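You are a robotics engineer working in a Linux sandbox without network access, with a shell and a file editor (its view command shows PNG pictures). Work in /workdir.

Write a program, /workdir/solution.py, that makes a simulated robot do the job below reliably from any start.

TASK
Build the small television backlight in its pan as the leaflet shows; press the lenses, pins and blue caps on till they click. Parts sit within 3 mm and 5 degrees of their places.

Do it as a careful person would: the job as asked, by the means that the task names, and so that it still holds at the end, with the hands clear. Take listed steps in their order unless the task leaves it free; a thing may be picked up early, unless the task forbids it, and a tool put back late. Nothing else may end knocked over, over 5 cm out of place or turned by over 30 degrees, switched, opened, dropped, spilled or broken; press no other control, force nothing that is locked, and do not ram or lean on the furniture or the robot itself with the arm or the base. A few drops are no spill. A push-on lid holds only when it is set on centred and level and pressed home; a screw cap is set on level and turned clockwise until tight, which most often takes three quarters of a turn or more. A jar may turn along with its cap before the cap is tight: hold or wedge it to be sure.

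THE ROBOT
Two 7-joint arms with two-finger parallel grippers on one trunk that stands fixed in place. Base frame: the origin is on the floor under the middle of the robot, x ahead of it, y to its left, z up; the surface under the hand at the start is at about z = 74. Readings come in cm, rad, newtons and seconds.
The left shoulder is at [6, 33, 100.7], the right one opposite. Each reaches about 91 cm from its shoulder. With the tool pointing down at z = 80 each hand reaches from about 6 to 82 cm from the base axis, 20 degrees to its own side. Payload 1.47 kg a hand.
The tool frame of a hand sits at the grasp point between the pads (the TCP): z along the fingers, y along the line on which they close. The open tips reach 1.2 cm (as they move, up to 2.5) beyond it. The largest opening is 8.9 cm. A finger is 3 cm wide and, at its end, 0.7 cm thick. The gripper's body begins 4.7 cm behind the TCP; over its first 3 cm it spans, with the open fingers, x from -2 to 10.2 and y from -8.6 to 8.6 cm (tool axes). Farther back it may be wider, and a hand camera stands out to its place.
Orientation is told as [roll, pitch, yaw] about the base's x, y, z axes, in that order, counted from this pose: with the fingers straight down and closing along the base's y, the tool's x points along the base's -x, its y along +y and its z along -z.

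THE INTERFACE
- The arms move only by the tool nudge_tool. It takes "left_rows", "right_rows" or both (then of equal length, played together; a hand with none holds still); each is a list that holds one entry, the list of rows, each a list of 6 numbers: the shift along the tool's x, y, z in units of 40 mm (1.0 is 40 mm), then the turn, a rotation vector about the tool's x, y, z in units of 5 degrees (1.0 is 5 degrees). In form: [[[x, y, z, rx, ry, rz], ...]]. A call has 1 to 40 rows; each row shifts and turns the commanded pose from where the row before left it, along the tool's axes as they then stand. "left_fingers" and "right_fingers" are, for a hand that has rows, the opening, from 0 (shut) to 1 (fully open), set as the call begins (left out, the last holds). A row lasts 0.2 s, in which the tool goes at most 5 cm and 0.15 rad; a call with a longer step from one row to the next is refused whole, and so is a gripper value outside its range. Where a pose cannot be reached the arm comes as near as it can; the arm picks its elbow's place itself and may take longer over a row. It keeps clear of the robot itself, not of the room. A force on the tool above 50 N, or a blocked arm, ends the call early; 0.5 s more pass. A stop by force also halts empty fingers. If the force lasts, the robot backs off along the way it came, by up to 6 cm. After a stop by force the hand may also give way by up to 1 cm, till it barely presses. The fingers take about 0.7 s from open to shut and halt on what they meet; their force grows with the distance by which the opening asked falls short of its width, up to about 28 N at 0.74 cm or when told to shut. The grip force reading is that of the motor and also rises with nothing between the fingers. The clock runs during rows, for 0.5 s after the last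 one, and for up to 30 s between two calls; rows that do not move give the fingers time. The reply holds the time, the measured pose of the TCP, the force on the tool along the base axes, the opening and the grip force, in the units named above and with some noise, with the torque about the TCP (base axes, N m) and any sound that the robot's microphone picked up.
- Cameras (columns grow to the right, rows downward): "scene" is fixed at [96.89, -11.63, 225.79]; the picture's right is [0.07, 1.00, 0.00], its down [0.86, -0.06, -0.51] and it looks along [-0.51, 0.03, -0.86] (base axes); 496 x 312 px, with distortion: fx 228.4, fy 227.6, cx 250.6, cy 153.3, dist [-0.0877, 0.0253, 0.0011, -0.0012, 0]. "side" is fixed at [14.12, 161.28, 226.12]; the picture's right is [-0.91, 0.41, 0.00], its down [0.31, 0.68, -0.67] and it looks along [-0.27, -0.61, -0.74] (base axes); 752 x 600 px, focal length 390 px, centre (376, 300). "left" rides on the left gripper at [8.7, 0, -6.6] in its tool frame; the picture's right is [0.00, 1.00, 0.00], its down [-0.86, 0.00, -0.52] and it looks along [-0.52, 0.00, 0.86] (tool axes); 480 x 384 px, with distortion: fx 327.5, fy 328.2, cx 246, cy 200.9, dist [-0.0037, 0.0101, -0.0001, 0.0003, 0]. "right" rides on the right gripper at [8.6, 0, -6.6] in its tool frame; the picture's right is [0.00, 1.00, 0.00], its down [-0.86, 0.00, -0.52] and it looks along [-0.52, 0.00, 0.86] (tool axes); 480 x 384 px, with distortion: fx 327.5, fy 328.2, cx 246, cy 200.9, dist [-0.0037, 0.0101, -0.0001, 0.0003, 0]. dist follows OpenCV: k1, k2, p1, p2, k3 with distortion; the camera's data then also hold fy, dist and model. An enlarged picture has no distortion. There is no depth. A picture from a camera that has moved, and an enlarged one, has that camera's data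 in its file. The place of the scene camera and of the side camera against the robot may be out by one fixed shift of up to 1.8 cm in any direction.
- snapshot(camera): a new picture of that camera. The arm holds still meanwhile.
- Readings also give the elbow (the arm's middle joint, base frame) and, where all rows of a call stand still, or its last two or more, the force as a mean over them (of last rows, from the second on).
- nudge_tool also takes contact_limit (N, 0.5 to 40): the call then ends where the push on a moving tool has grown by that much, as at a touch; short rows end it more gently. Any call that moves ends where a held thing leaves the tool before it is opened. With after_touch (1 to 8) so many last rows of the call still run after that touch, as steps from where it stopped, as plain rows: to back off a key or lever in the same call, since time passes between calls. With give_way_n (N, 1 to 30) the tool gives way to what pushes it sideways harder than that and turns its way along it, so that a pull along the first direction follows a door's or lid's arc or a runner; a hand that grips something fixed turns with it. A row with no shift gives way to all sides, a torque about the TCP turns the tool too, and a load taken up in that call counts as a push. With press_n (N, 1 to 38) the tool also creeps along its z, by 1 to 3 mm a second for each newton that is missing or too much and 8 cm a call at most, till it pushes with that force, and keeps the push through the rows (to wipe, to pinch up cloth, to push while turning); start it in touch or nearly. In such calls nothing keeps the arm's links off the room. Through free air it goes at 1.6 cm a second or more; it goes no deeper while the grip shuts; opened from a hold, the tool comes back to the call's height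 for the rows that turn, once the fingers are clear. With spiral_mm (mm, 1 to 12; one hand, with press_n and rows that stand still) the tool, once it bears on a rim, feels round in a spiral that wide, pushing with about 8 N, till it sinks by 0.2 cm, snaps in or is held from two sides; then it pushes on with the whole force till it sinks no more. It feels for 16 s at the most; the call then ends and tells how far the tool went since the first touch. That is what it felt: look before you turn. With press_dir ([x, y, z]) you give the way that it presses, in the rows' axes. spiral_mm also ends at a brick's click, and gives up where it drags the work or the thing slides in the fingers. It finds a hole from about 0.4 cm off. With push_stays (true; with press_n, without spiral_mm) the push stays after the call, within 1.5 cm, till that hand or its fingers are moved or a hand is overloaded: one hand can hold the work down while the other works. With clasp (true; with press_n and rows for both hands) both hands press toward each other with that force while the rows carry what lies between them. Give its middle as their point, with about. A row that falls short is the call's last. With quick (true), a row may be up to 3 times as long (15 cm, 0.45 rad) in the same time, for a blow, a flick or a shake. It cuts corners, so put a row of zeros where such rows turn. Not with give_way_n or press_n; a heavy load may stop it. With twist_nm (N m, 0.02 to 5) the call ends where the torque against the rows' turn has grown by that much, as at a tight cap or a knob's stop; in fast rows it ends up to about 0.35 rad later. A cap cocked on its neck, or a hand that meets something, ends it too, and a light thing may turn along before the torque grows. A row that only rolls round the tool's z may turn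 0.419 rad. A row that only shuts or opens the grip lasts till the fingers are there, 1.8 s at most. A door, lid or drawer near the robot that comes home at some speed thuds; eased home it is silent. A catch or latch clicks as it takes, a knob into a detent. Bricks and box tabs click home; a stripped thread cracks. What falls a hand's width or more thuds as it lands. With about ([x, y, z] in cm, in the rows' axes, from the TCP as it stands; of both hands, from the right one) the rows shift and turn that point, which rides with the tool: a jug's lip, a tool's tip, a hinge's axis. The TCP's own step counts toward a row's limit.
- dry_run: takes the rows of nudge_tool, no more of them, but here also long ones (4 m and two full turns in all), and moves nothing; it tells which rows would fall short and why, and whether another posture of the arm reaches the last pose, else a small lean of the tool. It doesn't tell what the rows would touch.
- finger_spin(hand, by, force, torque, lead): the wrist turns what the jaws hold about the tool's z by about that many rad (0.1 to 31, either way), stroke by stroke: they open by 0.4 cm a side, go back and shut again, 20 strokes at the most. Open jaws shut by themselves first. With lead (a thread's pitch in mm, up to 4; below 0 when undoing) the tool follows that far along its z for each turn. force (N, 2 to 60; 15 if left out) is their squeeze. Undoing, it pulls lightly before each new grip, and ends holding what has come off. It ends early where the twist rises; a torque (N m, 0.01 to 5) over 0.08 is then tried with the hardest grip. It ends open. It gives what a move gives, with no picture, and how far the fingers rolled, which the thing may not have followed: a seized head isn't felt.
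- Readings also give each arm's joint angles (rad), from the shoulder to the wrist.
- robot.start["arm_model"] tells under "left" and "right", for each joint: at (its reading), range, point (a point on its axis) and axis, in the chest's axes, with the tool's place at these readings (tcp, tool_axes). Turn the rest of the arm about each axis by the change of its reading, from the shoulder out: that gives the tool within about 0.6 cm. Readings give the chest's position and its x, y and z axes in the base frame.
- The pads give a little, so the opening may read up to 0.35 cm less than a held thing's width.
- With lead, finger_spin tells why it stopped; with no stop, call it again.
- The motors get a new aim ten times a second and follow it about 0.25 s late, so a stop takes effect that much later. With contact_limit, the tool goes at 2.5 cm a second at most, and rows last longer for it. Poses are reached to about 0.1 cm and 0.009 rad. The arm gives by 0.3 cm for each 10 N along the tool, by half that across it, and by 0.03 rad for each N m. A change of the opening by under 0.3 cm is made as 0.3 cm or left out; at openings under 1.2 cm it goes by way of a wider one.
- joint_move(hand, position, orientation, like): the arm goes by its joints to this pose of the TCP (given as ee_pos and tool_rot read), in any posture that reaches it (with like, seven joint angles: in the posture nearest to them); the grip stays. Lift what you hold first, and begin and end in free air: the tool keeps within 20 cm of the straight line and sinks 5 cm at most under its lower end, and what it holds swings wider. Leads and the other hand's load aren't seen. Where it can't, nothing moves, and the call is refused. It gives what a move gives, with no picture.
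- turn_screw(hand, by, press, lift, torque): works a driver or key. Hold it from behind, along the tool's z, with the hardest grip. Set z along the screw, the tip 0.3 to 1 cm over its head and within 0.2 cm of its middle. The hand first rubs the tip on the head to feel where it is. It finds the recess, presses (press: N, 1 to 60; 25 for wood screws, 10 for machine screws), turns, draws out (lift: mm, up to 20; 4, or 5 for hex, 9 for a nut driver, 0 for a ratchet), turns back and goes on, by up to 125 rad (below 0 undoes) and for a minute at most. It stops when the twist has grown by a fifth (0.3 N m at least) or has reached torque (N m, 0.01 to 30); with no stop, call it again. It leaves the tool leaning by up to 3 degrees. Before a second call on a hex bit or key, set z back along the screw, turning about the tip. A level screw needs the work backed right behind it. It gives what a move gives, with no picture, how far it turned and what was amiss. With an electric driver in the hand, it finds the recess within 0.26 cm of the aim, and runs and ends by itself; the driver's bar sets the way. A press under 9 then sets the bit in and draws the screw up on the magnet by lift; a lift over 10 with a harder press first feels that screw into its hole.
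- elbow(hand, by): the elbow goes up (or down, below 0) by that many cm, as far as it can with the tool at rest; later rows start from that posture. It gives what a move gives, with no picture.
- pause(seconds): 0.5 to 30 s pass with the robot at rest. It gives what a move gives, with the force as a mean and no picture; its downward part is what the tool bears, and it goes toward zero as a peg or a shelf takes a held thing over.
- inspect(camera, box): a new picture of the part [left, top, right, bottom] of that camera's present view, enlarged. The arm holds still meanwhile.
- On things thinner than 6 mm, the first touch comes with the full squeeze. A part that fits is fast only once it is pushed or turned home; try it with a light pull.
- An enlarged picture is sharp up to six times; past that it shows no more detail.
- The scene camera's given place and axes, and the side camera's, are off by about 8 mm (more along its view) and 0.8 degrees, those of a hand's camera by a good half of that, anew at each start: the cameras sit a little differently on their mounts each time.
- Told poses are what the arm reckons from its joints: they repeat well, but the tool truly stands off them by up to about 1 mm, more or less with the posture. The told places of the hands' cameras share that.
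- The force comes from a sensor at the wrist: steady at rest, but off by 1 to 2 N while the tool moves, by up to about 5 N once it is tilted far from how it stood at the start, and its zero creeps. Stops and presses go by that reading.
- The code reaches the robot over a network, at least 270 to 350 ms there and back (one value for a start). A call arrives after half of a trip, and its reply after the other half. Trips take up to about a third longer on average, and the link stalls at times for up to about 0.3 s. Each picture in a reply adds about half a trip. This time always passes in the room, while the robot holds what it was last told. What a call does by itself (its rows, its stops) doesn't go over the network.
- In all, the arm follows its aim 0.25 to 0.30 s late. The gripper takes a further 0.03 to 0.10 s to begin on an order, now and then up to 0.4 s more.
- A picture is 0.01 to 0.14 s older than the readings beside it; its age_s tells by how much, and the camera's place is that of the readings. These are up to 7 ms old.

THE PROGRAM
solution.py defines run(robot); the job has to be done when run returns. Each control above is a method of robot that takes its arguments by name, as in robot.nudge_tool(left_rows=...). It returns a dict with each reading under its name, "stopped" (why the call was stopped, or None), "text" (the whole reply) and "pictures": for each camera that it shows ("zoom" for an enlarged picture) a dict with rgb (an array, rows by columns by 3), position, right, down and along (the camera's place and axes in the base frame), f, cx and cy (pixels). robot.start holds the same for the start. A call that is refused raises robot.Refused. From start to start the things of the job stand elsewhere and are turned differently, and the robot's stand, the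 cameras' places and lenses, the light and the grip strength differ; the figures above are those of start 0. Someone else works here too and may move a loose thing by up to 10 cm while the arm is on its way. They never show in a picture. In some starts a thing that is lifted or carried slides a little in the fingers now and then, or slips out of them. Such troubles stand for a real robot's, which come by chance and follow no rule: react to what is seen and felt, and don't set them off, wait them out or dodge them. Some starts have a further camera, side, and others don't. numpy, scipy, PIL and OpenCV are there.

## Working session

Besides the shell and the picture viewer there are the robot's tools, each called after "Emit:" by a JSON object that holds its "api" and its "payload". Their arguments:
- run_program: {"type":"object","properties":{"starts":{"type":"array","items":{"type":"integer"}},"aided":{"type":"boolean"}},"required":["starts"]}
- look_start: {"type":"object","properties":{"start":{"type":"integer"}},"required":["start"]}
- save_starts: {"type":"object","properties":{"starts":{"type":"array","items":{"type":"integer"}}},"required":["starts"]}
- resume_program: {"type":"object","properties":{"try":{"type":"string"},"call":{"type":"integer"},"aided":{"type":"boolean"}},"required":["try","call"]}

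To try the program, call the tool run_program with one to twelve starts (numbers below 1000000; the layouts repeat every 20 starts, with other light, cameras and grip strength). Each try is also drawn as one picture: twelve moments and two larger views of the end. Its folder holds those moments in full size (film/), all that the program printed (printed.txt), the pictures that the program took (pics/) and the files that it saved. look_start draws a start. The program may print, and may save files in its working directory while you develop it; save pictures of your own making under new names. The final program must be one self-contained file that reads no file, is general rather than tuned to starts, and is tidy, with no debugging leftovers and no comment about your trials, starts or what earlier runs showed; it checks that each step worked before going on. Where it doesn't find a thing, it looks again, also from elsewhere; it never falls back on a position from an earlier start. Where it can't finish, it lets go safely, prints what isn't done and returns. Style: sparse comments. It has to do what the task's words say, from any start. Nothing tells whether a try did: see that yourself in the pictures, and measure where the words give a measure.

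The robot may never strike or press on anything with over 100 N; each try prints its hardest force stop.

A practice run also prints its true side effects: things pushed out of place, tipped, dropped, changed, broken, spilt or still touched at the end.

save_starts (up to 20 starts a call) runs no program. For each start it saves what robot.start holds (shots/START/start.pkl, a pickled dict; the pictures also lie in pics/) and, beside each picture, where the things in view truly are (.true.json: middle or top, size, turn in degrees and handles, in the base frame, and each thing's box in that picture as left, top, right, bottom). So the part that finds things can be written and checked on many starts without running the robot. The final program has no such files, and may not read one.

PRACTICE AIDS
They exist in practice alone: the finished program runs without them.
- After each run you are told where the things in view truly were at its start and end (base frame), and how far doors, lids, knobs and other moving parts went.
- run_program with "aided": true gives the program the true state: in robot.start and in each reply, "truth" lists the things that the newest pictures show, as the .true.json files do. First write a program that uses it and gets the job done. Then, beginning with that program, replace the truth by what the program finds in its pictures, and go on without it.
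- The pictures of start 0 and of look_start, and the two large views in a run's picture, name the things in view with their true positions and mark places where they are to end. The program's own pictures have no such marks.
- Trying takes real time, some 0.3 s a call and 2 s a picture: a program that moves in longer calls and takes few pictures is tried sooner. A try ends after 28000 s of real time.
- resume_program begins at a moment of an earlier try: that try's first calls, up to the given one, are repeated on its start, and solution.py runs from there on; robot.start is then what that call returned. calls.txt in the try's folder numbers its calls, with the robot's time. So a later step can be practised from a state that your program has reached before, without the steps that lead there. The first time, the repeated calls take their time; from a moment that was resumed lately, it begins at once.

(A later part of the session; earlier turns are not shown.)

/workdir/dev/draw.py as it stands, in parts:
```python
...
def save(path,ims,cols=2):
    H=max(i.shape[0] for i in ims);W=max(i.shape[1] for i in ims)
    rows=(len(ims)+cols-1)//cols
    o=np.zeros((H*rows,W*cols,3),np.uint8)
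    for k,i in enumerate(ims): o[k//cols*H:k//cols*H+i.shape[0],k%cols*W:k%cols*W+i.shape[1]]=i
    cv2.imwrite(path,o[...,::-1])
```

Emit:
{"api": "run_program", "payload": {"starts": [240,241,243,245,247,248,250,252,254,257]}}

```text
start 240: the program ran to its end; ended at 1079 s after 581 calls; force stops 0; side effects: none; picture: runs/049_start240/film.png
truly, at the start (base frame, cm): small backlight pan middle [70.3, -17.2, 76.3], turned -91.0 degrees; short light strip middle [48.6, -25.0, 75.7], turned 49.0 degrees; short light strip middle [47.3, -43.3, 74.8], turned 4.0 degrees; short light strip middle [74.6, 8.6, 74.3], turned 54.0 degrees; small white reflector middle [73.3, 12.9, 74.9], turned -82.0 degrees; small diffuser middle [74.6, -45.0, 76.1], turned -91.0 degrees; black panel frame middle [55.2, -44.0, 74.4], turned -93.0 degrees; round lens middle [53.6, 19.5, 75.8], turned -90.0 degrees; round lens middle [53.6, 15.5, 75.8], turned -90.0 degrees; round lens middle [53.6, 11.5, 75.8], turned -90.0 degrees; round lens middle [58.6, 19.5, 75.8], turned -90.0 degrees; round lens middle [58.6, 15.5, 75.8], turned -90.0 degrees; round lens middle [58.6, 11.5, 75.8], turned -90.0 degrees; support pin middle [76.8, -1.2, 74.5], turned -139.0 degrees; support pin middle [69.2, -1.2, 74.5], turned 14.0 degrees; blue push cap middle [52.4, -5.8, 74.6], turned -142.0 degrees
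truly, at the end (base frame, cm): small backlight pan middle [70.4, -17.5, 76.3], turned -91.0 degrees; short light strip middle [70.6, -11.1, 74.9], turned 89.0 degrees; short light strip middle [70.4, -23.9, 74.9], turned -91.0 degrees; short light strip middle [70.5, -17.5, 74.9], turned 89.0 degrees; small white reflector middle [70.4, -17.5, 75.7], turned -91.0 degrees; small diffuser middle [70.5, -17.5, 76.9], turned 89.0 degrees; black panel frame middle [70.5, -17.5, 77.4], turned 89.0 degrees; blue push cap middle [63.7, -28.0, 78.5], turned -102.0 degrees; blue push cap middle [77.2, -7.0, 78.5], turned 167.0 degrees; silver tuner middle [56.6, -68.1, 74.8], turned -90.0 degrees; white tray middle [64.6, 52.5, 75.2], turned -90.0 degrees; black loudspeaker middle [65.6, -67.5, 74.9], turned -92.0 degrees; orange lens pack middle [74.6, -67.5, 75.0], turned -95.0 degrees; plate rest middle [74.6, -45.0, 75.0], turned -91.0 degrees; white spares box inner wall middle [67.1, -78.7, 74.1], turned to 0.0 degrees (shut 90.0, open 0.0); white spares box right front ear middle [56.0, -84.1, 74.1], turned to -0.0 degrees (shut 90.0, open 0.0)
truly, parts that move: white spares box inner wall turns from 90 (shut) to 0 (open) degrees: 0 at the start, 0 to 0 on the way, 0 at the end; white spares box right front ear turns from 90 (shut) to 0 (open) degrees: -0 at the start, -0 to -0 on the way, -0 at the end; white spares box wall top turns from 90 (shut) to 0 (open) degrees: -0 at the start, -0 to -0 on the way, -0 at the end
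The backlight is built.

start 241: the program ran to its end; ended at 958 s after 501 calls; force stops 0; side effects: none; picture: runs/049_start241/film.png
truly, at the start (base frame, cm): small backlight pan middle [69.3, -16.1, 76.3], turned 90.0 degrees; short light strip middle [72.3, 14.9, 75.2], turned -35.0 degrees; short light strip middle [61.0, 9.1, 75.5], turned 152.0 degrees; short light strip middle [49.5, -19.4, 75.8], turned -33.0 degrees; small white reflector middle [69.0, 13.1, 74.9], turned 179.0 degrees; small diffuser middle [73.1, -48.8, 76.1], turned -84.0 degrees; black panel frame middle [54.7, -47.7, 74.4], turned -94.0 degrees; round lens middle [48.6, 19.5, 75.8], turned -90.0 degrees; round lens middle [48.6, 15.5, 75.8], turned -90.0 degrees; round lens middle [48.6, 11.5, 75.8], turned -90.0 degrees; round lens middle [53.6, 19.5, 75.8], turned -90.0 degrees; round lens middle [53.6, 15.5, 75.8], turned -90.0 degrees; round lens middle [53.6, 11.5, 75.8], turned -90.0 degrees; support pin middle [59.9, -1.0, 74.5], turned -132.0 degrees; support pin middle [59.3, 21.5, 74.5], turned 159.0 degrees; blue push cap middle [44.1, -6.6, 74.6], turned 28.0 degrees
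truly, at the end (base frame, cm): small backlight pan middle [68.8, -15.7, 76.3], turned 89.0 degrees; short light strip middle [68.7, -22.2, 74.9], turned -91.0 degrees; short light strip middle [68.8, -15.7, 74.9], turned 89.0 degrees; short light strip middle [68.9, -9.3, 74.9], turned -91.0 degrees; small white reflector middle [68.9, -15.7, 75.7], turned 89.0 degrees; small diffuser middle [68.9, -15.7, 76.9], turned 89.0 degrees; black panel frame middle [68.8, -15.7, 77.4], turned 89.0 degrees; blue push cap middle [75.2, -26.5, 78.5], turned -18.0 degrees; blue push cap middle [62.4, -5.0, 78.5], turned 19.0 degrees; white tray middle [59.6, 52.5, 75.2], turned -90.0 degrees; silver tuner middle [51.6, -68.1, 74.8], turned -90.0 degrees; black loudspeaker middle [60.6, -67.5, 74.9], turned -92.0 degrees; orange lens pack middle [69.6, -67.5, 75.0], turned -95.0 degrees; plate rest middle [73.1, -48.8, 75.0], turned -84.0 degrees; white spares box inner wall middle [62.1, -78.7, 74.1], turned to 0.0 degrees (shut 90.0, open 0.0); white spares box wall top middle [62.1, -81.4, 74.1], turned to -0.0 degrees (shut 90.0, open 0.0)
truly, parts that move: white spares box inner wall turns from 90 (shut) to 0 (open) degrees: 0 at the start, 0 to 0 on the way, 0 at the end; white spares box left front ear turns from 90 (shut) to 0 (open) degrees: -0 at the start, -0 to -0 on the way, -0 at the end; white spares box front wall turns from 90 (shut) to 0 (open) degrees: -0 at the start, -0 to -0 on the way, -0 at the end; white spares box right front ear turns from 90 (shut) to 0 (open) degrees: -0 at the start, -0 to -0 on the way, -0 at the end; white spares box wall top turns from 90 (shut) to 0 (open) degrees: -0 at the start, -0 to -0 on the way, -0 at the end
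The backlight is built.

start 243: the program ran to its end; ended at 1089 s after 545 calls; force stops 0; side effects: none; picture: runs/049_start243/film.png
truly, at the start (base frame, cm): small backlight pan middle [71.7, -7.8, 76.3], turned -90.0 degrees; short light strip middle [53.6, -8.9, 75.6], turned -109.0 degrees; short light strip middle [57.8, -36.1, 74.2], turned -6.0 degrees; short light strip middle [60.2, -29.3, 74.2], turned -127.0 degrees; small white reflector middle [69.8, 17.1, 74.9], turned -98.0 degrees; small diffuser middle [80.7, -38.1, 76.1], turned -74.0 degrees; black panel frame middle [56.0, -38.0, 74.6], turned 98.0 degrees; round lens middle [53.6, 29.5, 75.8], turned -90.0 degrees; round lens middle [53.6, 25.5, 75.8], turned -90.0 degrees; round lens middle [53.6, 21.5, 75.8], turned -90.0 degrees; round lens middle [58.6, 29.5, 75.8], turned -90.0 degrees; round lens middle [58.6, 25.5, 75.8], turned -90.0 degrees; round lens middle [58.6, 21.5, 75.8], turned -90.0 degrees; support pin middle [48.6, 36.6, 73.5], turned 146.0 degrees; support pin middle [50.1, 13.8, 74.8], turned 131.0 degrees; blue push cap middle [64.7, 30.8, 74.6], turned 180.0 degrees
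truly, at the end (base frame, cm): small backlight pan middle [71.5, -7.8, 76.3], turned -90.0 degrees; short light strip middle [71.5, -7.9, 74.9], turned -90.0 degrees; short light strip middle [71.5, -1.5, 74.9], turned -90.0 degrees; short light strip middle [71.5, -14.3, 74.9], turned -90.0 degrees; small white reflector middle [71.6, -7.9, 75.7], turned -90.0 degrees; small diffuser middle [71.5, -7.9, 76.9], turned 90.0 degrees; black panel frame middle [71.6, -7.9, 77.4], turned -90.0 degrees; blue push cap middle [78.2, -18.4, 78.5], turned 118.0 degrees; blue push cap middle [65.0, -18.5, 78.5], turned 89.0 degrees; silver tuner middle [56.6, -58.1, 74.8], turned -90.0 degrees; black loudspeaker middle [65.6, -57.5, 74.9], turned -92.0 degrees; white tray middle [64.6, 62.5, 75.2], turned -90.0 degrees; white spares box right front ear middle [56.0, -74.1, 74.1], turned to -0.0 degrees (shut 90.0, open 0.0); white spares box inner wall middle [67.1, -68.7, 74.1], turned to 0.0 degrees (shut 90.0, open 0.0); white spares box wall top middle [67.1, -71.4, 74.1], turned to -0.0 degrees (shut 90.0, open 0.0); orange lens pack middle [74.6, -57.5, 75.0], turned -95.0 degrees
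truly, parts that move: white spares box right front ear turns from 90 (shut) to 0 (open) degrees: -0 at the start, -0 to -0 on the way, -0 at the end; white spares box inner wall turns from 90 (shut) to 0 (open) degrees: 0 at the start, 0 to 0 on the way, 0 at the end; white spares box wall top turns from 90 (shut) to 0 (open) degrees: -0 at the start, -0 to -0 on the way, -0 at the end; white spares box front wall turns from 90 (shut) to 0 (open) degrees: -0 at the start, -0 to -0 on the way, -0 at the end
strip: there is no room for the fingers
The backlight is built.

start 245: the program ran to its end; ended at 1273 s after 629 calls; force stops 0; side effects: none; picture: runs/049_start245/film.png
truly, at the start (base frame, cm): small backlight pan middle [71.8, -12.1, 76.3], turned -98.0 degrees; short light strip middle [57.1, -34.1, 74.2], turned -9.0 degrees; short light strip middle [47.5, -32.5, 74.2], turned 179.0 degrees; short light strip middle [70.4, 13.5, 75.4], turned -79.0 degrees; small white reflector middle [73.5, 17.4, 74.9], turned -85.0 degrees; small diffuser middle [74.5, -42.9, 76.1], turned -86.0 degrees; black panel frame middle [55.8, -38.3, 74.4], turned -92.0 degrees; round lens middle [53.6, 24.5, 75.8], turned -90.0 degrees; round lens middle [53.6, 20.5, 75.8], turned -90.0 degrees; round lens middle [53.6, 16.5, 75.8], turned -90.0 degrees; round lens middle [58.6, 24.5, 75.8], turned -90.0 degrees; round lens middle [58.6, 20.5, 75.8], turned -90.0 degrees; round lens middle [58.6, 16.5, 75.8], turned -90.0 degrees; support pin middle [50.0, 2.7, 74.5], turned 83.0 degrees; support pin middle [48.0, 25.0, 74.5], turned -129.0 degrees; blue push cap middle [63.8, 18.0, 74.6], turned 173.0 degrees
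truly, at the end (base frame, cm): small backlight pan middle [71.5, -12.2, 76.3], turned -98.0 degrees; short light strip middle [71.6, -12.3, 74.9], turned -98.0 degrees; short light strip middle [70.7, -18.6, 74.9], turned -98.0 degrees; short light strip middle [72.4, -5.9, 74.9], turned -98.0 degrees; small white reflector middle [71.4, -12.4, 75.7], turned -98.0 degrees; small diffuser middle [71.6, -12.3, 76.9], turned 82.0 degrees; black panel frame middle [71.6, -12.3, 77.4], turned -98.0 degrees; blue push cap middle [63.6, -21.9, 78.5], turned 160.0 degrees; blue push cap middle [79.5, -2.6, 78.5], turned -87.0 degrees; blue push cap middle [66.4, -0.9, 78.5], turned 14.0 degrees; silver tuner middle [56.6, -63.1, 74.8], turned -90.0 degrees; white tray middle [64.6, 57.5, 75.2], turned -90.0 degrees; black loudspeaker middle [65.6, -62.5, 74.9], turned -92.0 degrees; orange lens pack middle [74.6, -62.5, 75.0], turned -95.0 degrees; white spares box inner wall middle [67.1, -73.7, 74.1], turned to 0.0 degrees (shut 90.0, open 0.0); white spares box right front ear middle [56.0, -79.1, 74.1], turned to -0.0 degrees (shut 90.0, open 0.0)
truly, parts that move: white spares box inner wall turns from 90 (shut) to 0 (open) degrees: 0 at the start, 0 to 0 on the way, 0 at the end; white spares box wall top turns from 90 (shut) to 0 (open) degrees: -0 at the start, -0 to -0 on the way, -0 at the end; white spares box right front ear turns from 90 (shut) to 0 (open) degrees: -0 at the start, -0 to -0 on the way, -0 at the end; white spares box front wall turns from 90 (shut) to 0 (open) degrees: -0 at the start, -0 to -0 on the way, -0 at the end; white spares box left front ear turns from 90 (shut) to 0 (open) degrees: -0 at the start, -0 to -0 on the way, -0 at the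 end; white spares box right side turns from 90 (shut) to 0 (open) degrees: 0 at the start, 0 to 0 on the way, 0 at the end
strip: there is no room for the fingers
strip: it slipped out of the fingers
the right arm keeps its posture
strip: the arm can't get there
The backlight is built.

start 247: the program ran to its end; ended at 1317 s after 702 calls; force stops 0; side effects: none; picture: runs/049_start247/film.png
truly, at the start (base frame, cm): small backlight pan middle [68.7, -27.8, 76.3], turned -89.0 degrees; short light strip middle [70.4, -10.3, 74.2], turned -63.0 degrees; short light strip middle [52.3, -39.1, 75.0], turned 3.0 degrees; short light strip middle [54.3, -55.2, 74.2], turned 10.0 degrees; small white reflector middle [88.1, 5.5, 74.9], turned -179.0 degrees; small diffuser middle [74.3, -57.7, 76.1], turned -97.0 degrees; black panel frame middle [55.5, -53.2, 74.4], turned -86.0 degrees; round lens middle [53.6, 9.5, 75.8], turned -90.0 degrees; round lens middle [53.6, 5.5, 75.8], turned -90.0 degrees; round lens middle [53.6, 1.5, 75.8], turned -90.0 degrees; round lens middle [58.6, 9.5, 75.8], turned -90.0 degrees; round lens middle [58.6, 5.5, 75.8], turned -90.0 degrees; round lens middle [58.6, 1.5, 75.8], turned -90.0 degrees; support pin middle [46.8, -14.4, 74.5], turned 65.0 degrees; support pin middle [70.3, 2.4, 74.5], turned 157.0 degrees; blue push cap middle [50.1, -8.2, 74.6], turned 134.0 degrees
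truly, at the end (base frame, cm): small backlight pan middle [75.5, -28.6, 76.3], turned -86.0 degrees; short light strip middle [75.5, -28.6, 74.9], turned -86.0 degrees; short light strip middle [75.1, -22.2, 74.9], turned 94.0 degrees; small diffuser middle [75.5, -28.5, 76.9], turned 94.0 degrees; black panel frame middle [75.5, -28.5, 77.4], turned 94.0 degrees; blue push cap middle [82.8, -38.7, 78.5], turned 130.0 degrees; blue push cap middle [69.6, -39.6, 78.5], turned -13.0 degrees; blue push cap middle [81.4, -17.5, 78.5], turned -12.0 degrees; white tray middle [64.6, 42.5, 75.2], turned -90.0 degrees; plate rest middle [74.3, -57.7, 75.0], turned -97.0 degrees; silver tuner middle [56.7, -78.2, 74.8], turned -89.0 degrees; black loudspeaker middle [65.6, -77.5, 74.9], turned -92.0 degrees; orange lens pack middle [74.6, -77.5, 75.0], turned -95.0 degrees; strip rest middle [54.3, -26.0, 74.8], turned -90.0 degrees; white spares box inner wall middle [67.1, -88.7, 74.1], turned to 0.0 degrees (shut 90.0, open 0.0); white spares box wall top middle [67.1, -91.4, 74.1], turned to -0.0 degrees (shut 90.0, open 0.0)
truly, parts that move: white spares box inner wall turns from 90 (shut) to 0 (open) degrees: 0 at the start, 0 to 0 on the way, 0 at the end; white spares box wall top turns from 90 (shut) to 0 (open) degrees: -0 at the start, -0 to -0 on the way, -0 at the end
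strip: it slipped out of the fingers
strip: the fingers didn't close on it
strip: the fingers didn't close on it
strip: it slipped out of the fingers
strip: there is no room for the fingers
frame: it isn't in its place
The backlight is built.

start 248: the program ran to its end; ended at 1122 s after 583 calls; force stops 0; side effects: none; picture: runs/049_start248/film.png
truly, at the start (base frame, cm): small backlight pan middle [74.8, -23.0, 76.3], turned -89.0 degrees; short light strip middle [63.1, -17.3, 75.4], turned 171.0 degrees; short light strip middle [67.0, -53.2, 74.7], turned -45.0 degrees; short light strip middle [65.4, -56.6, 74.6], turned 81.0 degrees; small white reflector middle [80.4, 0.7, 74.9], turned -97.0 degrees; small diffuser middle [83.7, -53.1, 76.1], turned -84.0 degrees; black panel frame middle [64.2, -53.4, 74.4], turned -84.0 degrees; round lens middle [58.6, 14.5, 75.8], turned -90.0 degrees; round lens middle [58.6, 10.5, 75.8], turned -90.0 degrees; round lens middle [58.6, 6.5, 75.8], turned -90.0 degrees; round lens middle [63.6, 14.5, 75.8], turned -90.0 degrees; round lens middle [63.6, 10.5, 75.8], turned -90.0 degrees; round lens middle [63.6, 6.5, 75.8], turned -90.0 degrees; support pin middle [75.6, 18.7, 74.5], turned -178.0 degrees; support pin middle [70.5, 12.0, 74.5], turned -78.0 degrees; blue push cap middle [52.5, -9.4, 74.6], turned 132.0 degrees
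truly, at the end (base frame, cm): small backlight pan middle [73.0, -23.1, 76.3], turned -85.0 degrees; short light strip middle [72.6, -16.8, 74.9], turned -85.0 degrees; short light strip middle [73.1, -23.2, 74.9], turned -85.0 degrees; short light strip middle [73.6, -29.6, 74.9], turned 95.0 degrees; small white reflector middle [73.2, -23.3, 75.7], turned -85.0 degrees; small diffuser middle [73.1, -23.1, 76.9], turned -85.0 degrees; black panel frame middle [73.0, -23.2, 77.4], turned -85.0 degrees; blue push cap middle [80.5, -33.2, 78.5], turned -10.0 degrees; blue push cap middle [65.6, -13.1, 78.5], turned 180.0 degrees; silver tuner middle [61.6, -73.1, 74.8], turned -90.0 degrees; white tray middle [69.6, 47.5, 75.2], turned -90.0 degrees; black loudspeaker middle [70.6, -72.5, 74.9], turned -92.0 degrees; orange lens pack middle [79.6, -72.5, 75.0], turned -95.0 degrees; plate rest middle [83.7, -53.1, 75.0], turned -84.0 degrees; white spares box inner wall middle [72.1, -83.7, 74.1], turned to 0.0 degrees (shut 90.0, open 0.0); white spares box right front ear middle [61.0, -89.1, 74.1], turned to -0.0 degrees (shut 90.0, open 0.0)
truly, parts that move: white spares box inner wall turns from 90 (shut) to 0 (open) degrees: 0 at the start, 0 to 0 on the way, 0 at the end; white spares box right front ear turns from 90 (shut) to 0 (open) degrees: -0 at the start, -0 to -0 on the way, -0 at the end
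strip: it slipped out of the fingers
pin: the fingers didn't close on it
cap: there is no room for the fingers
The backlight is built.

start 250: the program ran to its end; ended at 1004 s after 559 calls; force stops 0; side effects: none; picture: runs/049_start250/film.png
truly, at the start (base frame, cm): small backlight pan middle [73.0, -12.3, 76.3], turned -86.0 degrees; short light strip middle [51.9, -33.3, 74.7], turned 122.0 degrees; short light strip middle [49.7, -24.9, 74.8], turned -109.0 degrees; short light strip middle [59.5, -44.0, 75.1], turned 171.0 degrees; small white reflector middle [77.9, 24.5, 74.9], turned -130.0 degrees; small diffuser middle [77.5, -40.9, 76.1], turned -89.0 degrees; black panel frame middle [54.2, -37.2, 74.4], turned -92.0 degrees; round lens middle [54.6, 25.5, 75.8], turned -84.0 degrees; round lens middle [55.0, 21.5, 75.8], turned -84.0 degrees; round lens middle [55.4, 17.5, 75.8], turned -84.0 degrees; round lens middle [59.6, 26.0, 75.8], turned -84.0 degrees; round lens middle [60.0, 22.0, 75.8], turned -84.0 degrees; round lens middle [60.4, 18.0, 75.8], turned -84.0 degrees; support pin middle [76.7, 5.0, 74.5], turned 87.0 degrees; support pin middle [50.6, 13.3, 74.5], turned -52.0 degrees; blue push cap middle [67.3, 6.4, 74.6], turned -123.0 degrees
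truly, at the end (base frame, cm): small backlight pan middle [72.9, -12.2, 76.3], turned -86.0 degrees; short light strip middle [73.4, -18.5, 74.9], turned 94.0 degrees; short light strip middle [73.0, -12.1, 74.9], turned -86.0 degrees; short light strip middle [72.5, -5.7, 74.9], turned -86.0 degrees; small white reflector middle [72.9, -12.1, 75.7], turned -86.0 degrees; small diffuser middle [73.0, -12.2, 76.9], turned 94.0 degrees; black panel frame middle [73.0, -12.2, 77.4], turned 94.0 degrees; blue push cap middle [80.3, -22.3, 78.5], turned -152.0 degrees; blue push cap middle [78.8, -1.1, 78.5], turned -103.0 degrees; blue push cap middle [65.6, -2.1, 78.5], turned -116.0 degrees; silver tuner middle [56.6, -63.1, 74.8], turned -90.0 degrees; white tray middle [64.6, 57.5, 75.2], turned -90.0 degrees; black loudspeaker middle [65.6, -62.5, 74.9], turned -92.0 degrees; orange lens pack middle [74.6, -62.5, 75.0], turned -95.0 degrees; white spares box inner wall middle [67.1, -73.7, 74.1], turned to 0.0 degrees (shut 90.0, open 0.0); white spares box right front ear middle [56.0, -79.1, 74.1], turned to -0.0 degrees (shut 90.0, open 0.0)
truly, parts that move: white spares box inner wall turns from 90 (shut) to 0 (open) degrees: 0 at the start, 0 to 0 on the way, 0 at the end; white spares box right front ear turns from 90 (shut) to 0 (open) degrees: -0 at the start, -0 to -0 on the way, -0 at the end; white spares box wall top turns from 90 (shut) to 0 (open) degrees: -0 at the start, -0 to -0 on the way, -0 at the end
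The backlight is built.

start 252: the program ran to its end; ended at 951 s after 514 calls; force stops 0; side effects: none; picture: runs/049_start252/film.png
truly, at the start (base frame, cm): small backlight pan middle [70.1, -11.0, 76.3], turned -90.0 degrees; short light strip middle [56.4, -26.4, 74.2], turned 118.0 degrees; short light strip middle [57.2, -0.2, 75.4], turned -166.0 degrees; short light strip middle [52.6, -8.1, 75.5], turned -42.0 degrees; small white reflector middle [86.1, 22.2, 74.9], turned 177.0 degrees; small diffuser middle [76.2, -38.3, 76.1], turned -86.0 degrees; black panel frame middle [55.6, -44.5, 74.4], turned 81.0 degrees; round lens middle [53.6, 24.5, 75.8], turned -90.0 degrees; round lens middle [53.6, 20.5, 75.8], turned -90.0 degrees; round lens middle [53.6, 16.5, 75.8], turned -90.0 degrees; round lens middle [58.6, 24.5, 75.8], turned -90.0 degrees; round lens middle [58.6, 20.5, 75.8], turned -90.0 degrees; round lens middle [58.6, 16.5, 75.8], turned -90.0 degrees; support pin middle [72.6, 9.0, 74.5], turned -83.0 degrees; support pin middle [46.9, 16.2, 74.5], turned -162.0 degrees; blue push cap middle [47.5, 13.2, 74.6], turned -52.0 degrees
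truly, at the end (base frame, cm): small backlight pan middle [70.1, -11.1, 76.3], turned -90.0 degrees; short light strip middle [70.1, -17.5, 74.9], turned 90.0 degrees; short light strip middle [70.1, -4.7, 74.9], turned -90.0 degrees; short light strip middle [70.1, -11.1, 74.9], turned -90.0 degrees; small white reflector middle [70.1, -11.2, 75.7], turned 90.0 degrees; small diffuser middle [70.1, -11.2, 76.9], turned 90.0 degrees; black panel frame middle [70.1, -11.2, 77.4], turned -90.0 degrees; blue push cap middle [76.7, -21.7, 78.5], turned -100.0 degrees; blue push cap middle [63.5, -21.8, 78.5], turned 176.0 degrees; blue push cap middle [63.4, -0.6, 78.5], turned -161.0 degrees; blue push cap middle [76.6, -0.5, 78.5], turned 158.0 degrees; silver tuner middle [56.6, -63.1, 74.8], turned -90.0 degrees; white tray middle [64.6, 57.5, 75.2], turned -90.0 degrees; black loudspeaker middle [65.6, -62.5, 74.9], turned -92.0 degrees; orange lens pack middle [74.6, -62.5, 75.0], turned -95.0 degrees; white spares box inner wall middle [67.1, -73.7, 74.1], turned to 0.0 degrees (shut 90.0, open 0.0)
truly, parts that move: white spares box inner wall turns from 90 (shut) to 0 (open) degrees: 0 at the start, 0 to 0 on the way, 0 at the end; white spares box right front ear turns from 90 (shut) to 0 (open) degrees: -0 at the start, -0 to -0 on the way, -0 at the end; white spares box wall top turns from 90 (shut) to 0 (open) degrees: -0 at the start, -0 to -0 on the way, -0 at the end
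The backlight is built.

start 254: the program ran to its end; ended at 1337 s after 698 calls; force stops 0; side effects: none; picture: runs/049_start254/film.png
truly, at the start (base frame, cm): small backlight pan middle [69.1, -17.8, 76.3], turned -92.0 degrees; short light strip middle [55.4, -38.8, 74.6], turned -85.0 degrees; short light strip middle [51.6, -34.9, 74.8], turned 66.0 degrees; short light strip middle [51.3, -51.8, 75.1], turned 52.0 degrees; small white reflector middle [80.5, 11.0, 74.9], turned 90.0 degrees; small diffuser middle [74.6, -44.5, 76.1], turned -90.0 degrees; black panel frame middle [56.5, -46.8, 74.4], turned -76.0 degrees; round lens middle [57.4, 18.9, 75.8], turned -88.0 degrees; round lens middle [57.6, 14.9, 75.8], turned -88.0 degrees; round lens middle [57.7, 10.9, 75.8], turned -88.0 degrees; round lens middle [62.4, 19.1, 75.8], turned -88.0 degrees; round lens middle [62.5, 15.1, 75.8], turned -88.0 degrees; round lens middle [62.7, 11.1, 75.8], turned -88.0 degrees; support pin middle [50.3, 19.3, 74.5], turned -42.0 degrees; support pin middle [53.4, 8.3, 74.5], turned 176.0 degrees; blue push cap middle [53.1, -1.4, 74.6], turned 3.0 degrees
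truly, at the end (base frame, cm): small backlight pan middle [69.5, -17.4, 76.3], turned -93.0 degrees; short light strip middle [69.2, -23.8, 74.9], turned -93.0 degrees; short light strip middle [69.8, -11.0, 74.9], turned 87.0 degrees; short light strip middle [69.5, -17.4, 74.9], turned 87.0 degrees; small white reflector middle [69.6, -17.4, 75.7], turned 87.0 degrees; small diffuser middle [69.5, -17.4, 76.9], turned 87.0 degrees; black panel frame middle [69.5, -17.3, 77.4], turned 87.0 degrees; blue push cap middle [75.6, -28.3, 78.5], turned -130.0 degrees; blue push cap middle [76.6, -7.1, 78.5], turned 112.0 degrees; blue push cap middle [63.4, -6.5, 78.5], turned 176.0 degrees; blue push cap middle [62.4, -27.6, 78.5], turned 150.0 degrees; silver tuner middle [56.6, -68.1, 74.8], turned -90.0 degrees; white tray middle [64.6, 52.5, 75.2], turned -90.0 degrees; black loudspeaker middle [65.6, -67.5, 74.9], turned -92.0 degrees; orange lens pack middle [74.6, -67.5, 75.0], turned -95.0 degrees; plate rest middle [74.6, -44.5, 75.0], turned -90.0 degrees
truly, parts that move: white spares box inner wall turns from 90 (shut) to 0 (open) degrees: 0 at the start, 0 to 0 on the way, 0 at the end; white spares box right front ear turns from 90 (shut) to 0 (open) degrees: -0 at the start, -0 to -0 on the way, -0 at the end; white spares box wall top turns from 90 (shut) to 0 (open) degrees: -0 at the start, -0 to -0 on the way, -0 at the end
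strip: it slipped out of the fingers
strip: it isn't where it was seen
lens: it slipped out of the fingers
pin: the fingers didn't close on it
The backlight is built.

start 257: the program ran to its end; ended at 944 s after 515 calls; force stops 0; side effects: none; picture: runs/049_start257/film.png
truly, at the start (base frame, cm): small backlight pan middle [68.6, -16.5, 76.3], turned -100.0 degrees; short light strip middle [46.9, -24.5, 75.6], turned 140.0 degrees; short light strip middle [73.9, 5.6, 74.2], turned -102.0 degrees; short light strip middle [48.5, -46.7, 74.2], turned 17.0 degrees; small white reflector middle [70.8, 15.5, 74.9], turned -4.0 degrees; small diffuser middle [69.4, -48.4, 76.1], turned -92.0 degrees; black panel frame middle [51.7, -49.8, 74.4], turned -92.0 degrees; round lens middle [48.6, 19.5, 75.8], turned -90.0 degrees; round lens middle [48.6, 15.5, 75.8], turned -90.0 degrees; round lens middle [48.6, 11.5, 75.8], turned -90.0 degrees; round lens middle [53.6, 19.5, 75.8], turned -90.0 degrees; round lens middle [53.6, 15.5, 75.8], turned -90.0 degrees; round lens middle [53.6, 11.5, 75.8], turned -90.0 degrees; support pin middle [65.6, 9.1, 74.5], turned 107.0 degrees; support pin middle [43.2, 10.7, 74.5], turned 105.0 degrees; blue push cap middle [55.2, 24.5, 74.6], turned -71.0 degrees
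truly, at the end (base frame, cm): small backlight pan middle [68.4, -16.5, 76.3], turned -100.0 degrees; short light strip middle [68.4, -16.5, 74.9], turned -100.0 degrees; short light strip middle [69.5, -10.3, 74.9], turned -100.0 degrees; short light strip middle [67.3, -22.9, 74.9], turned 80.0 degrees; small white reflector middle [68.5, -16.5, 75.7], turned -100.0 degrees; small diffuser middle [68.5, -16.6, 76.9], turned 80.0 degrees; black panel frame middle [68.4, -16.6, 77.4], turned 80.0 degrees; blue push cap middle [63.7, -5.0, 78.5], turned -85.0 degrees; blue push cap middle [76.7, -7.2, 78.5], turned 75.0 degrees; blue push cap middle [60.1, -25.9, 78.5], turned -117.0 degrees; blue push cap middle [73.1, -28.1, 78.5], turned -29.0 degrees; white tray middle [59.6, 52.5, 75.2], turned -90.0 degrees; silver tuner middle [51.6, -68.1, 74.8], turned -90.0 degrees; black loudspeaker middle [60.6, -67.5, 74.9], turned -92.0 degrees; orange lens pack middle [69.6, -67.5, 75.0], turned -95.0 degrees; plate rest middle [69.4, -48.4, 75.0], turned -92.0 degrees
truly, parts that move: white spares box inner wall turns from 90 (shut) to 0 (open) degrees: 0 at the start, 0 to 0 on the way, 0 at the end; white spares box wall top turns from 90 (shut) to 0 (open) degrees: -0 at the start, -0 to -0 on the way, -0 at the end; white spares box right front ear turns from 90 (shut) to 0 (open) degrees: -0 at the start, -0 to -0 on the way, -0 at the end
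strip: it slipped out of the fingers
strip: there is no room for the fingers
The backlight is built.
```

```bash
cd /workdir; cp solution.py /tmp/sol_049_run.py; cmp solution.py /tmp/sol_049.py; python3 - <<'E'
from PIL import Image, ImageDraw
import glob
S=(240,241,243,245,247,248,250,252,254,257)
M=Image.new('RGB',(480*4,384*3))
for k,s in enumerate(S):
    fs=sorted([f for f in glob.glob(f'runs/049_start{s}/pics/*.png')],key=lambda f:int(f.split('/')[-1].split('_')[0]))
    im=Image.open(fs[-2]).convert('RGB'); ImageDraw.Draw(im).text((4,4),str(s),fill='red'); M.paste(im,(480*(k%4),384*(k//4)))
M.save('out/m.png')
fs=sorted([f for f in glob.glob('runs/049_start247/pics/*.png') if '/000_' not in f],key=lambda f:int(f.split('/')[-1].split('_')[0]))
print(len(fs)); fs=fs[10:74]
M=Image.new('RGB',(240*8,192*8))
for k,f in enumerate(fs):
    im=Image.open(f).convert('RGB').resize((240,192)); ImageDraw.Draw(im).text((4,4),f.split('/')[-1][:-4],fill='red'); M.paste(im,(240*(k%8),192*(k//8)))
M.save('out/m2.png')
E
```

```text
163
```

View /workdir/out/m.png

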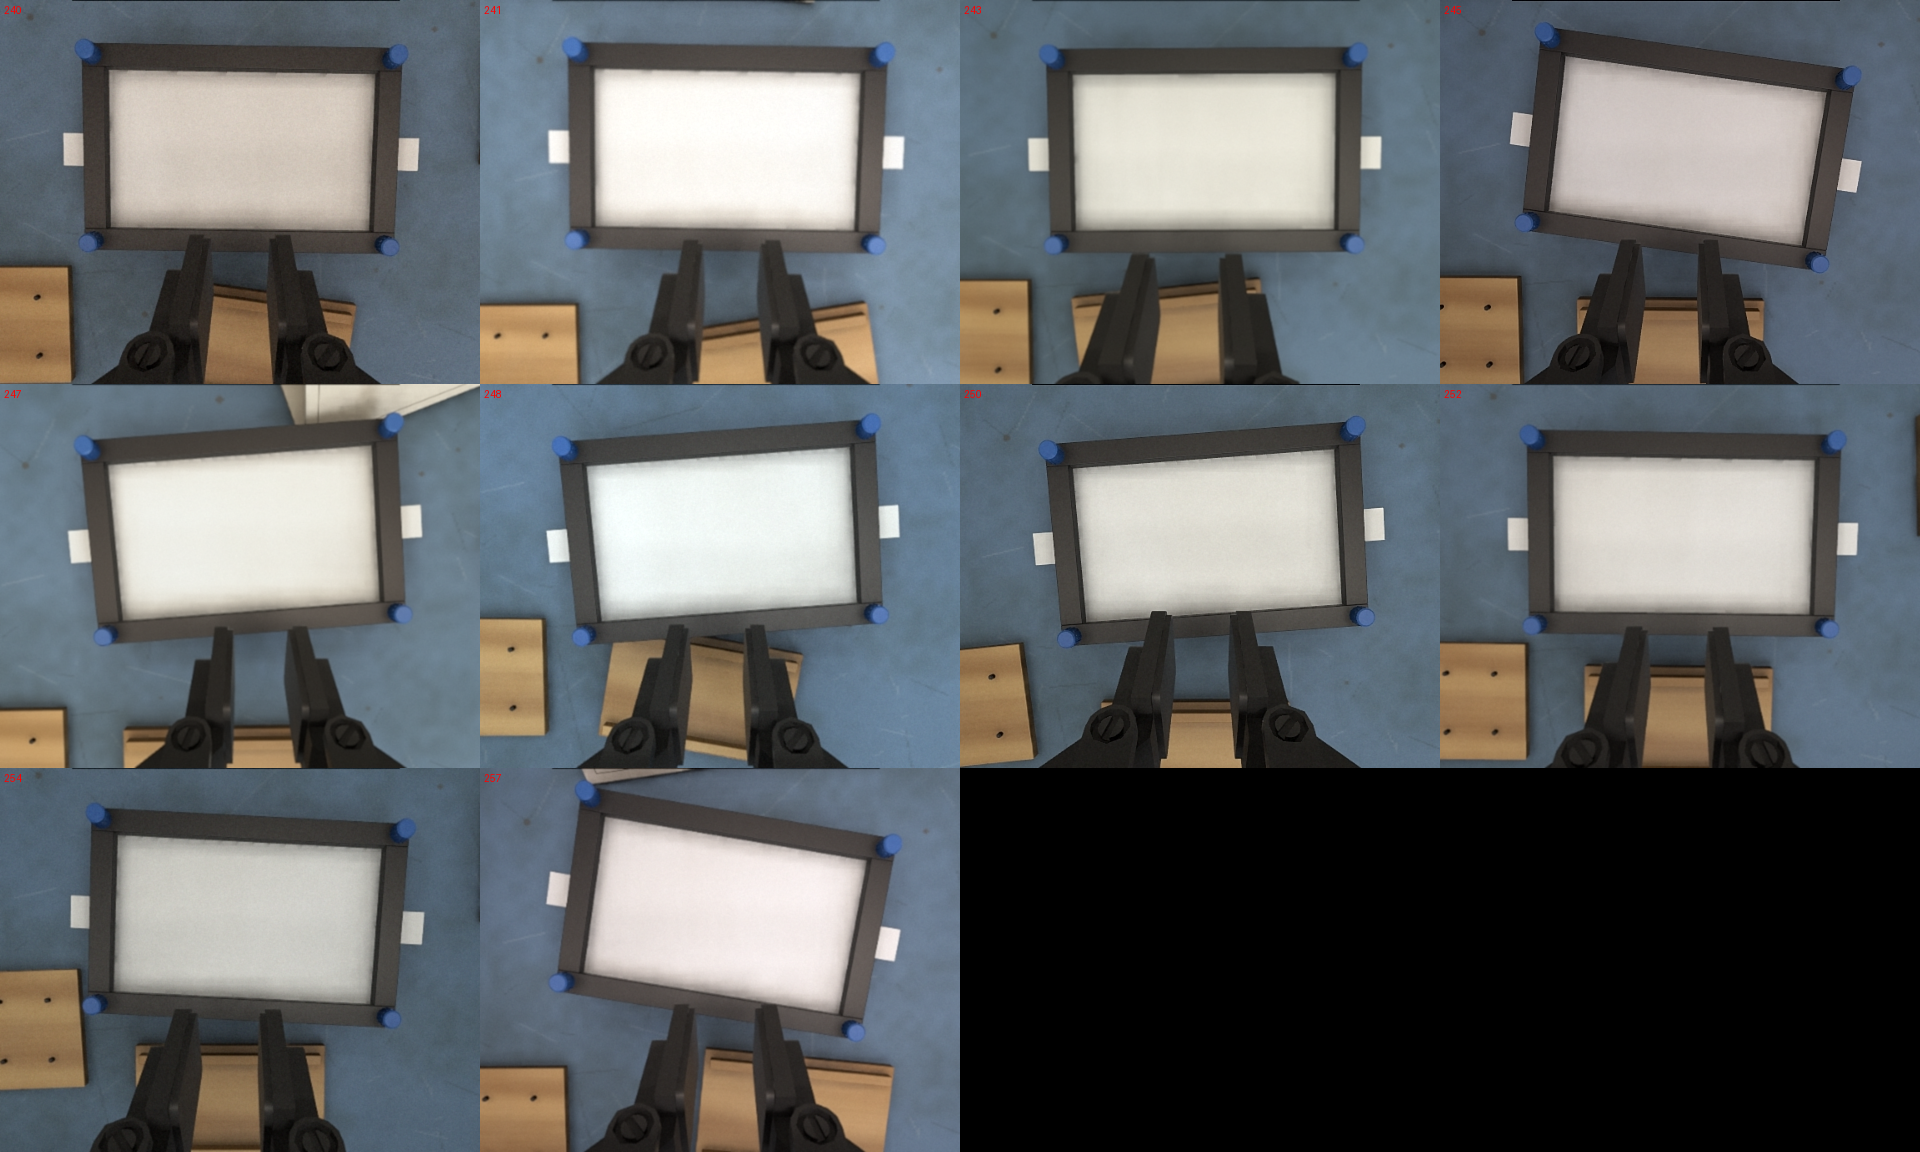

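View /workdir/out/m2.png

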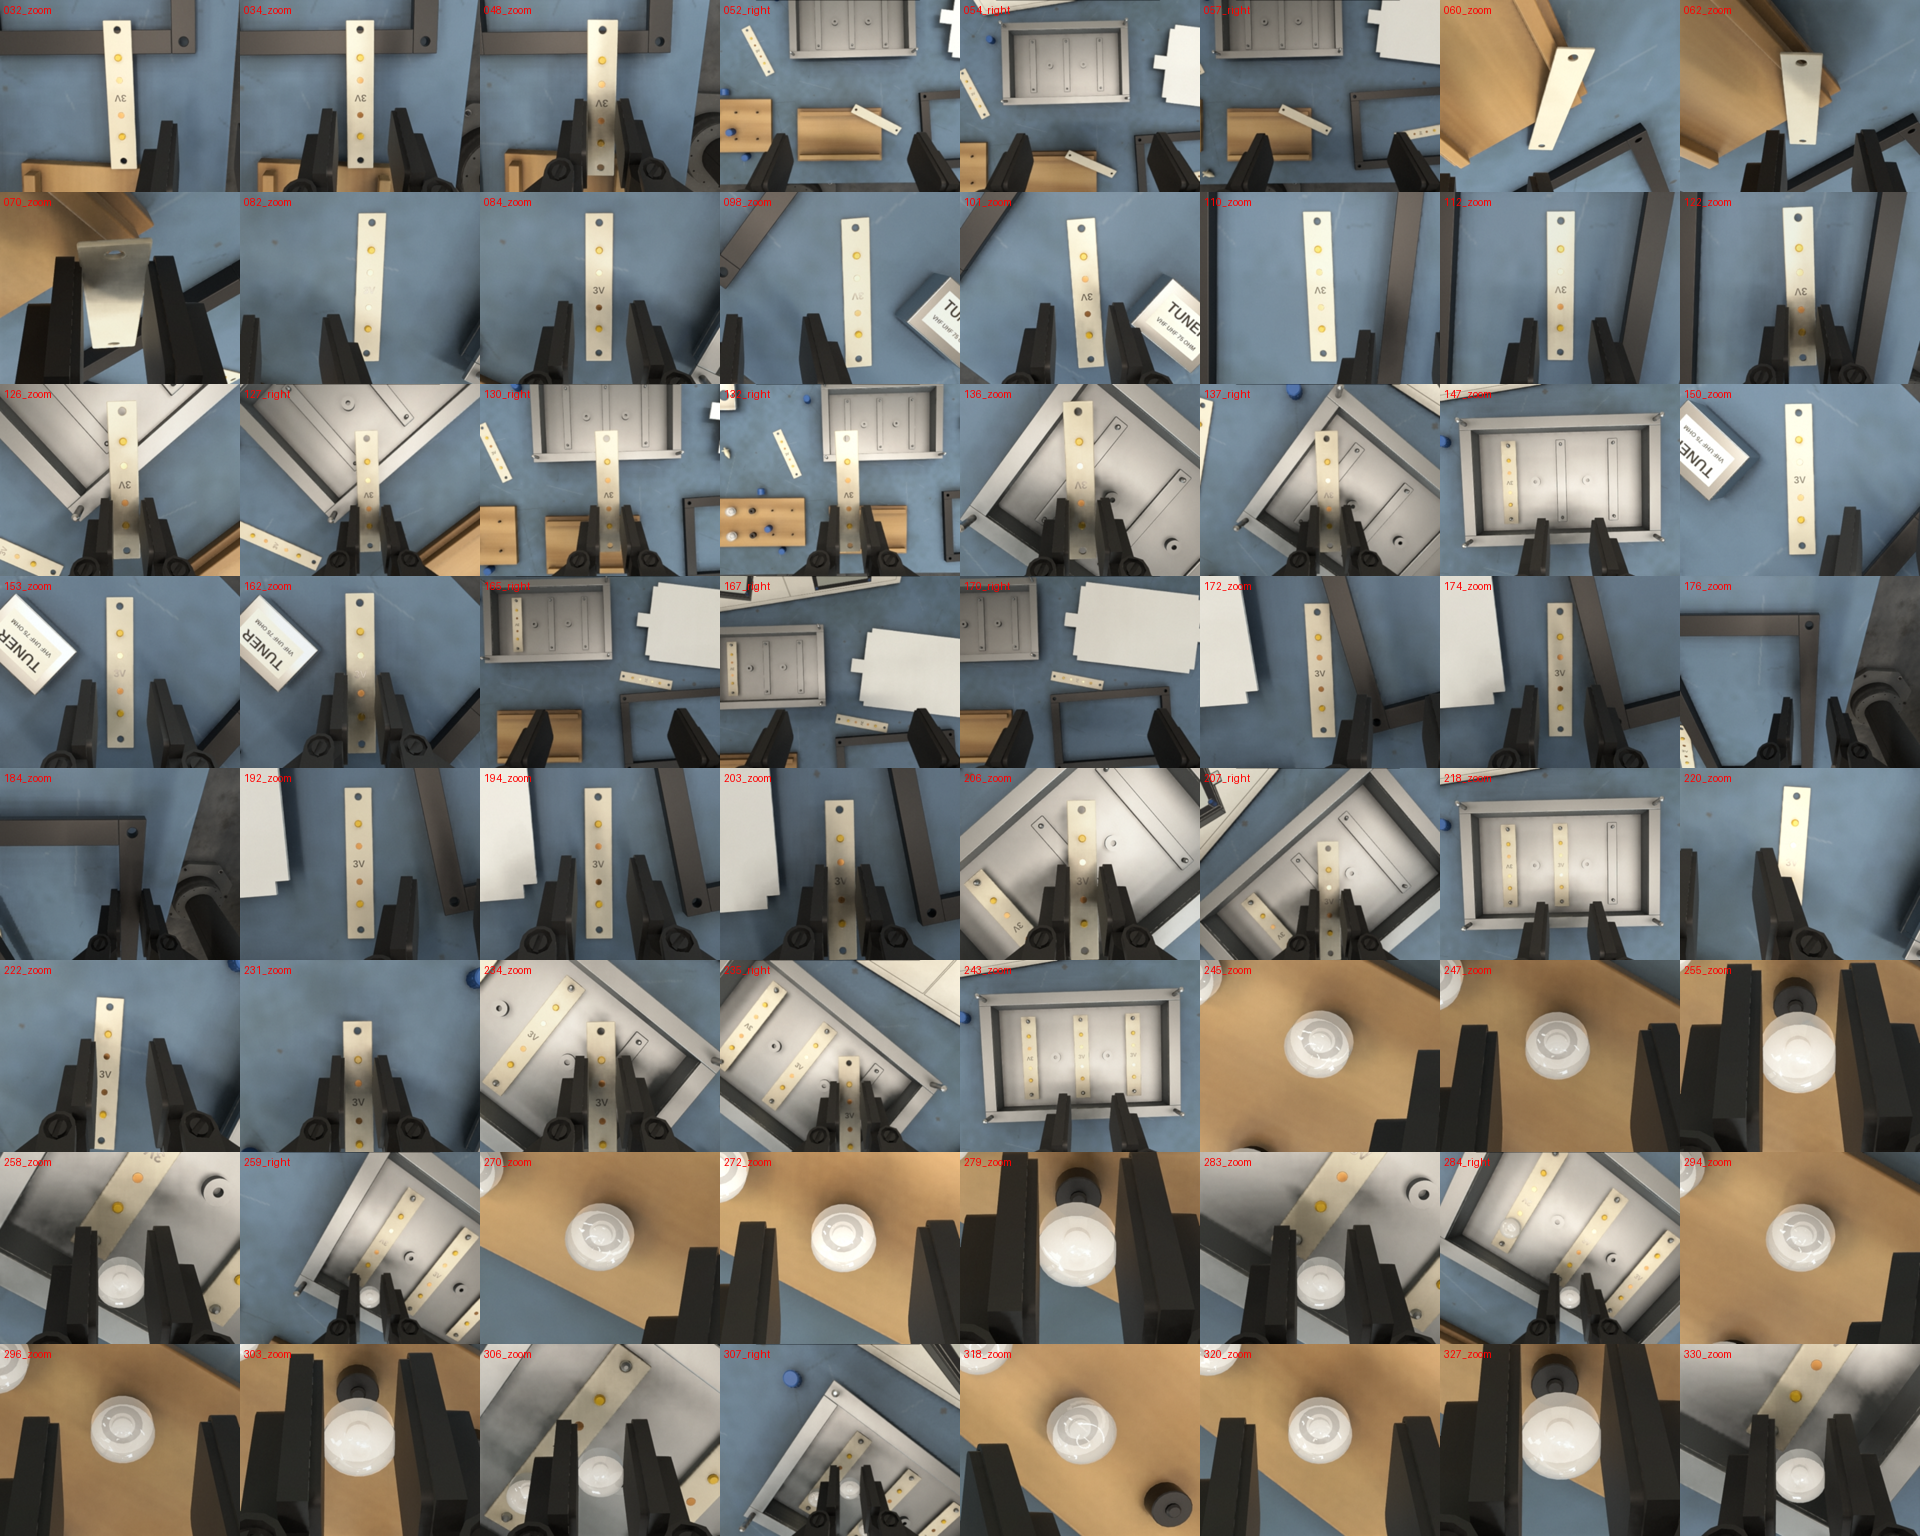

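```bash
cd /workdir; cmp solution.py /tmp/sol_049.py && echo same; ls -d runs/049_start*; d=$(ls -d runs/049_start* | head -1); ls $d; ls $d/pics | grep png | tail -80 | tr '\n' ' '; echo; cat $d/printed.txt | tail -40; tail -5 $d/calls.txt
```

```text
same
runs/049_start240
runs/049_start241
runs/049_start243
runs/049_start245
runs/049_start247
runs/049_start248
runs/049_start250
runs/049_start252
runs/049_start254
runs/049_start257
calls.txt
film
film.png
pics
printed.txt
solution.py
214_zoom.png 222_zoom.png 225_zoom.png 226_right.png 237_zoom.png 239_zoom.png 246_zoom.png 249_zoom.png 250_right.png 262_zoom.png 264_zoom.png 272_zoom.png 275_zoom.png 276_right.png 287_zoom.png 293_zoom.png 296_zoom.png 304_zoom.png 308_zoom.png 310_zoom.png 320_zoom.png 328_zoom.png 331_zoom.png 340_zoom.png 350_zoom.png 353_zoom.png 361_zoom.png 371_zoom.png 373_zoom.png 375_zoom.png 384_zoom.png 394_zoom.png 396_zoom.png 406_zoom.png 409_zoom.png 410_right.png 423_zoom.png 425_zoom.png 434_zoom.png 437_zoom.png 438_right.png 449_zoom.png 455_zoom.png 458_zoom.png 470_zoom.png 472_zoom.png 479_zoom.png 482_zoom.png 491_zoom.png 493_right.png 495_right.png 497_zoom.png 503_zoom.png 506_right.png 508_right.png 510_zoom.png 522_zoom.png 524_zoom.png 526_zoom.png 534_zoom.png 537_zoom.png 538_right.png 552_zoom.png 555_zoom.png 561_zoom.png 564_zoom.png 565_right.png 577_zoom.png 580_zoom.png 586_zoom.png 589_zoom.png 590_right.png 606_zoom.png 608_zoom.png 612_zoom.png 620_zoom.png 623_zoom.png 624_right.png 632_right.png 634_right.png 
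The backlight is built.
577 1072.7 s nudge_tool
578 1073.0 s snapshot
579 1074.8 s nudge_tool
580 1075.2 s snapshot
581 1079.1 s nudge_tool
```

```bash
cd /workdir; grep -n "^def run" -A70 solution.py | head -150; grep -n "open(\|imwrite\|np.load\|pickle\|truth" solution.py | head
```

```text
2581:def run(robot):
2582-    job = Job(robot)
2583-    for stage in (job.build, job.finish):
2584-        try:
2585-            stage()
2586-        except job.troubles as trouble:
2587-            print(f"stopped: {trouble}")
2588-    undone = [f"{len(job.free_seats(kind))} x {kind.name}" for kind in STEPS if job.free_seats(kind)]
2589-    print("Not fitted: " + ", ".join(undone) if undone else "The backlight is built.")
```

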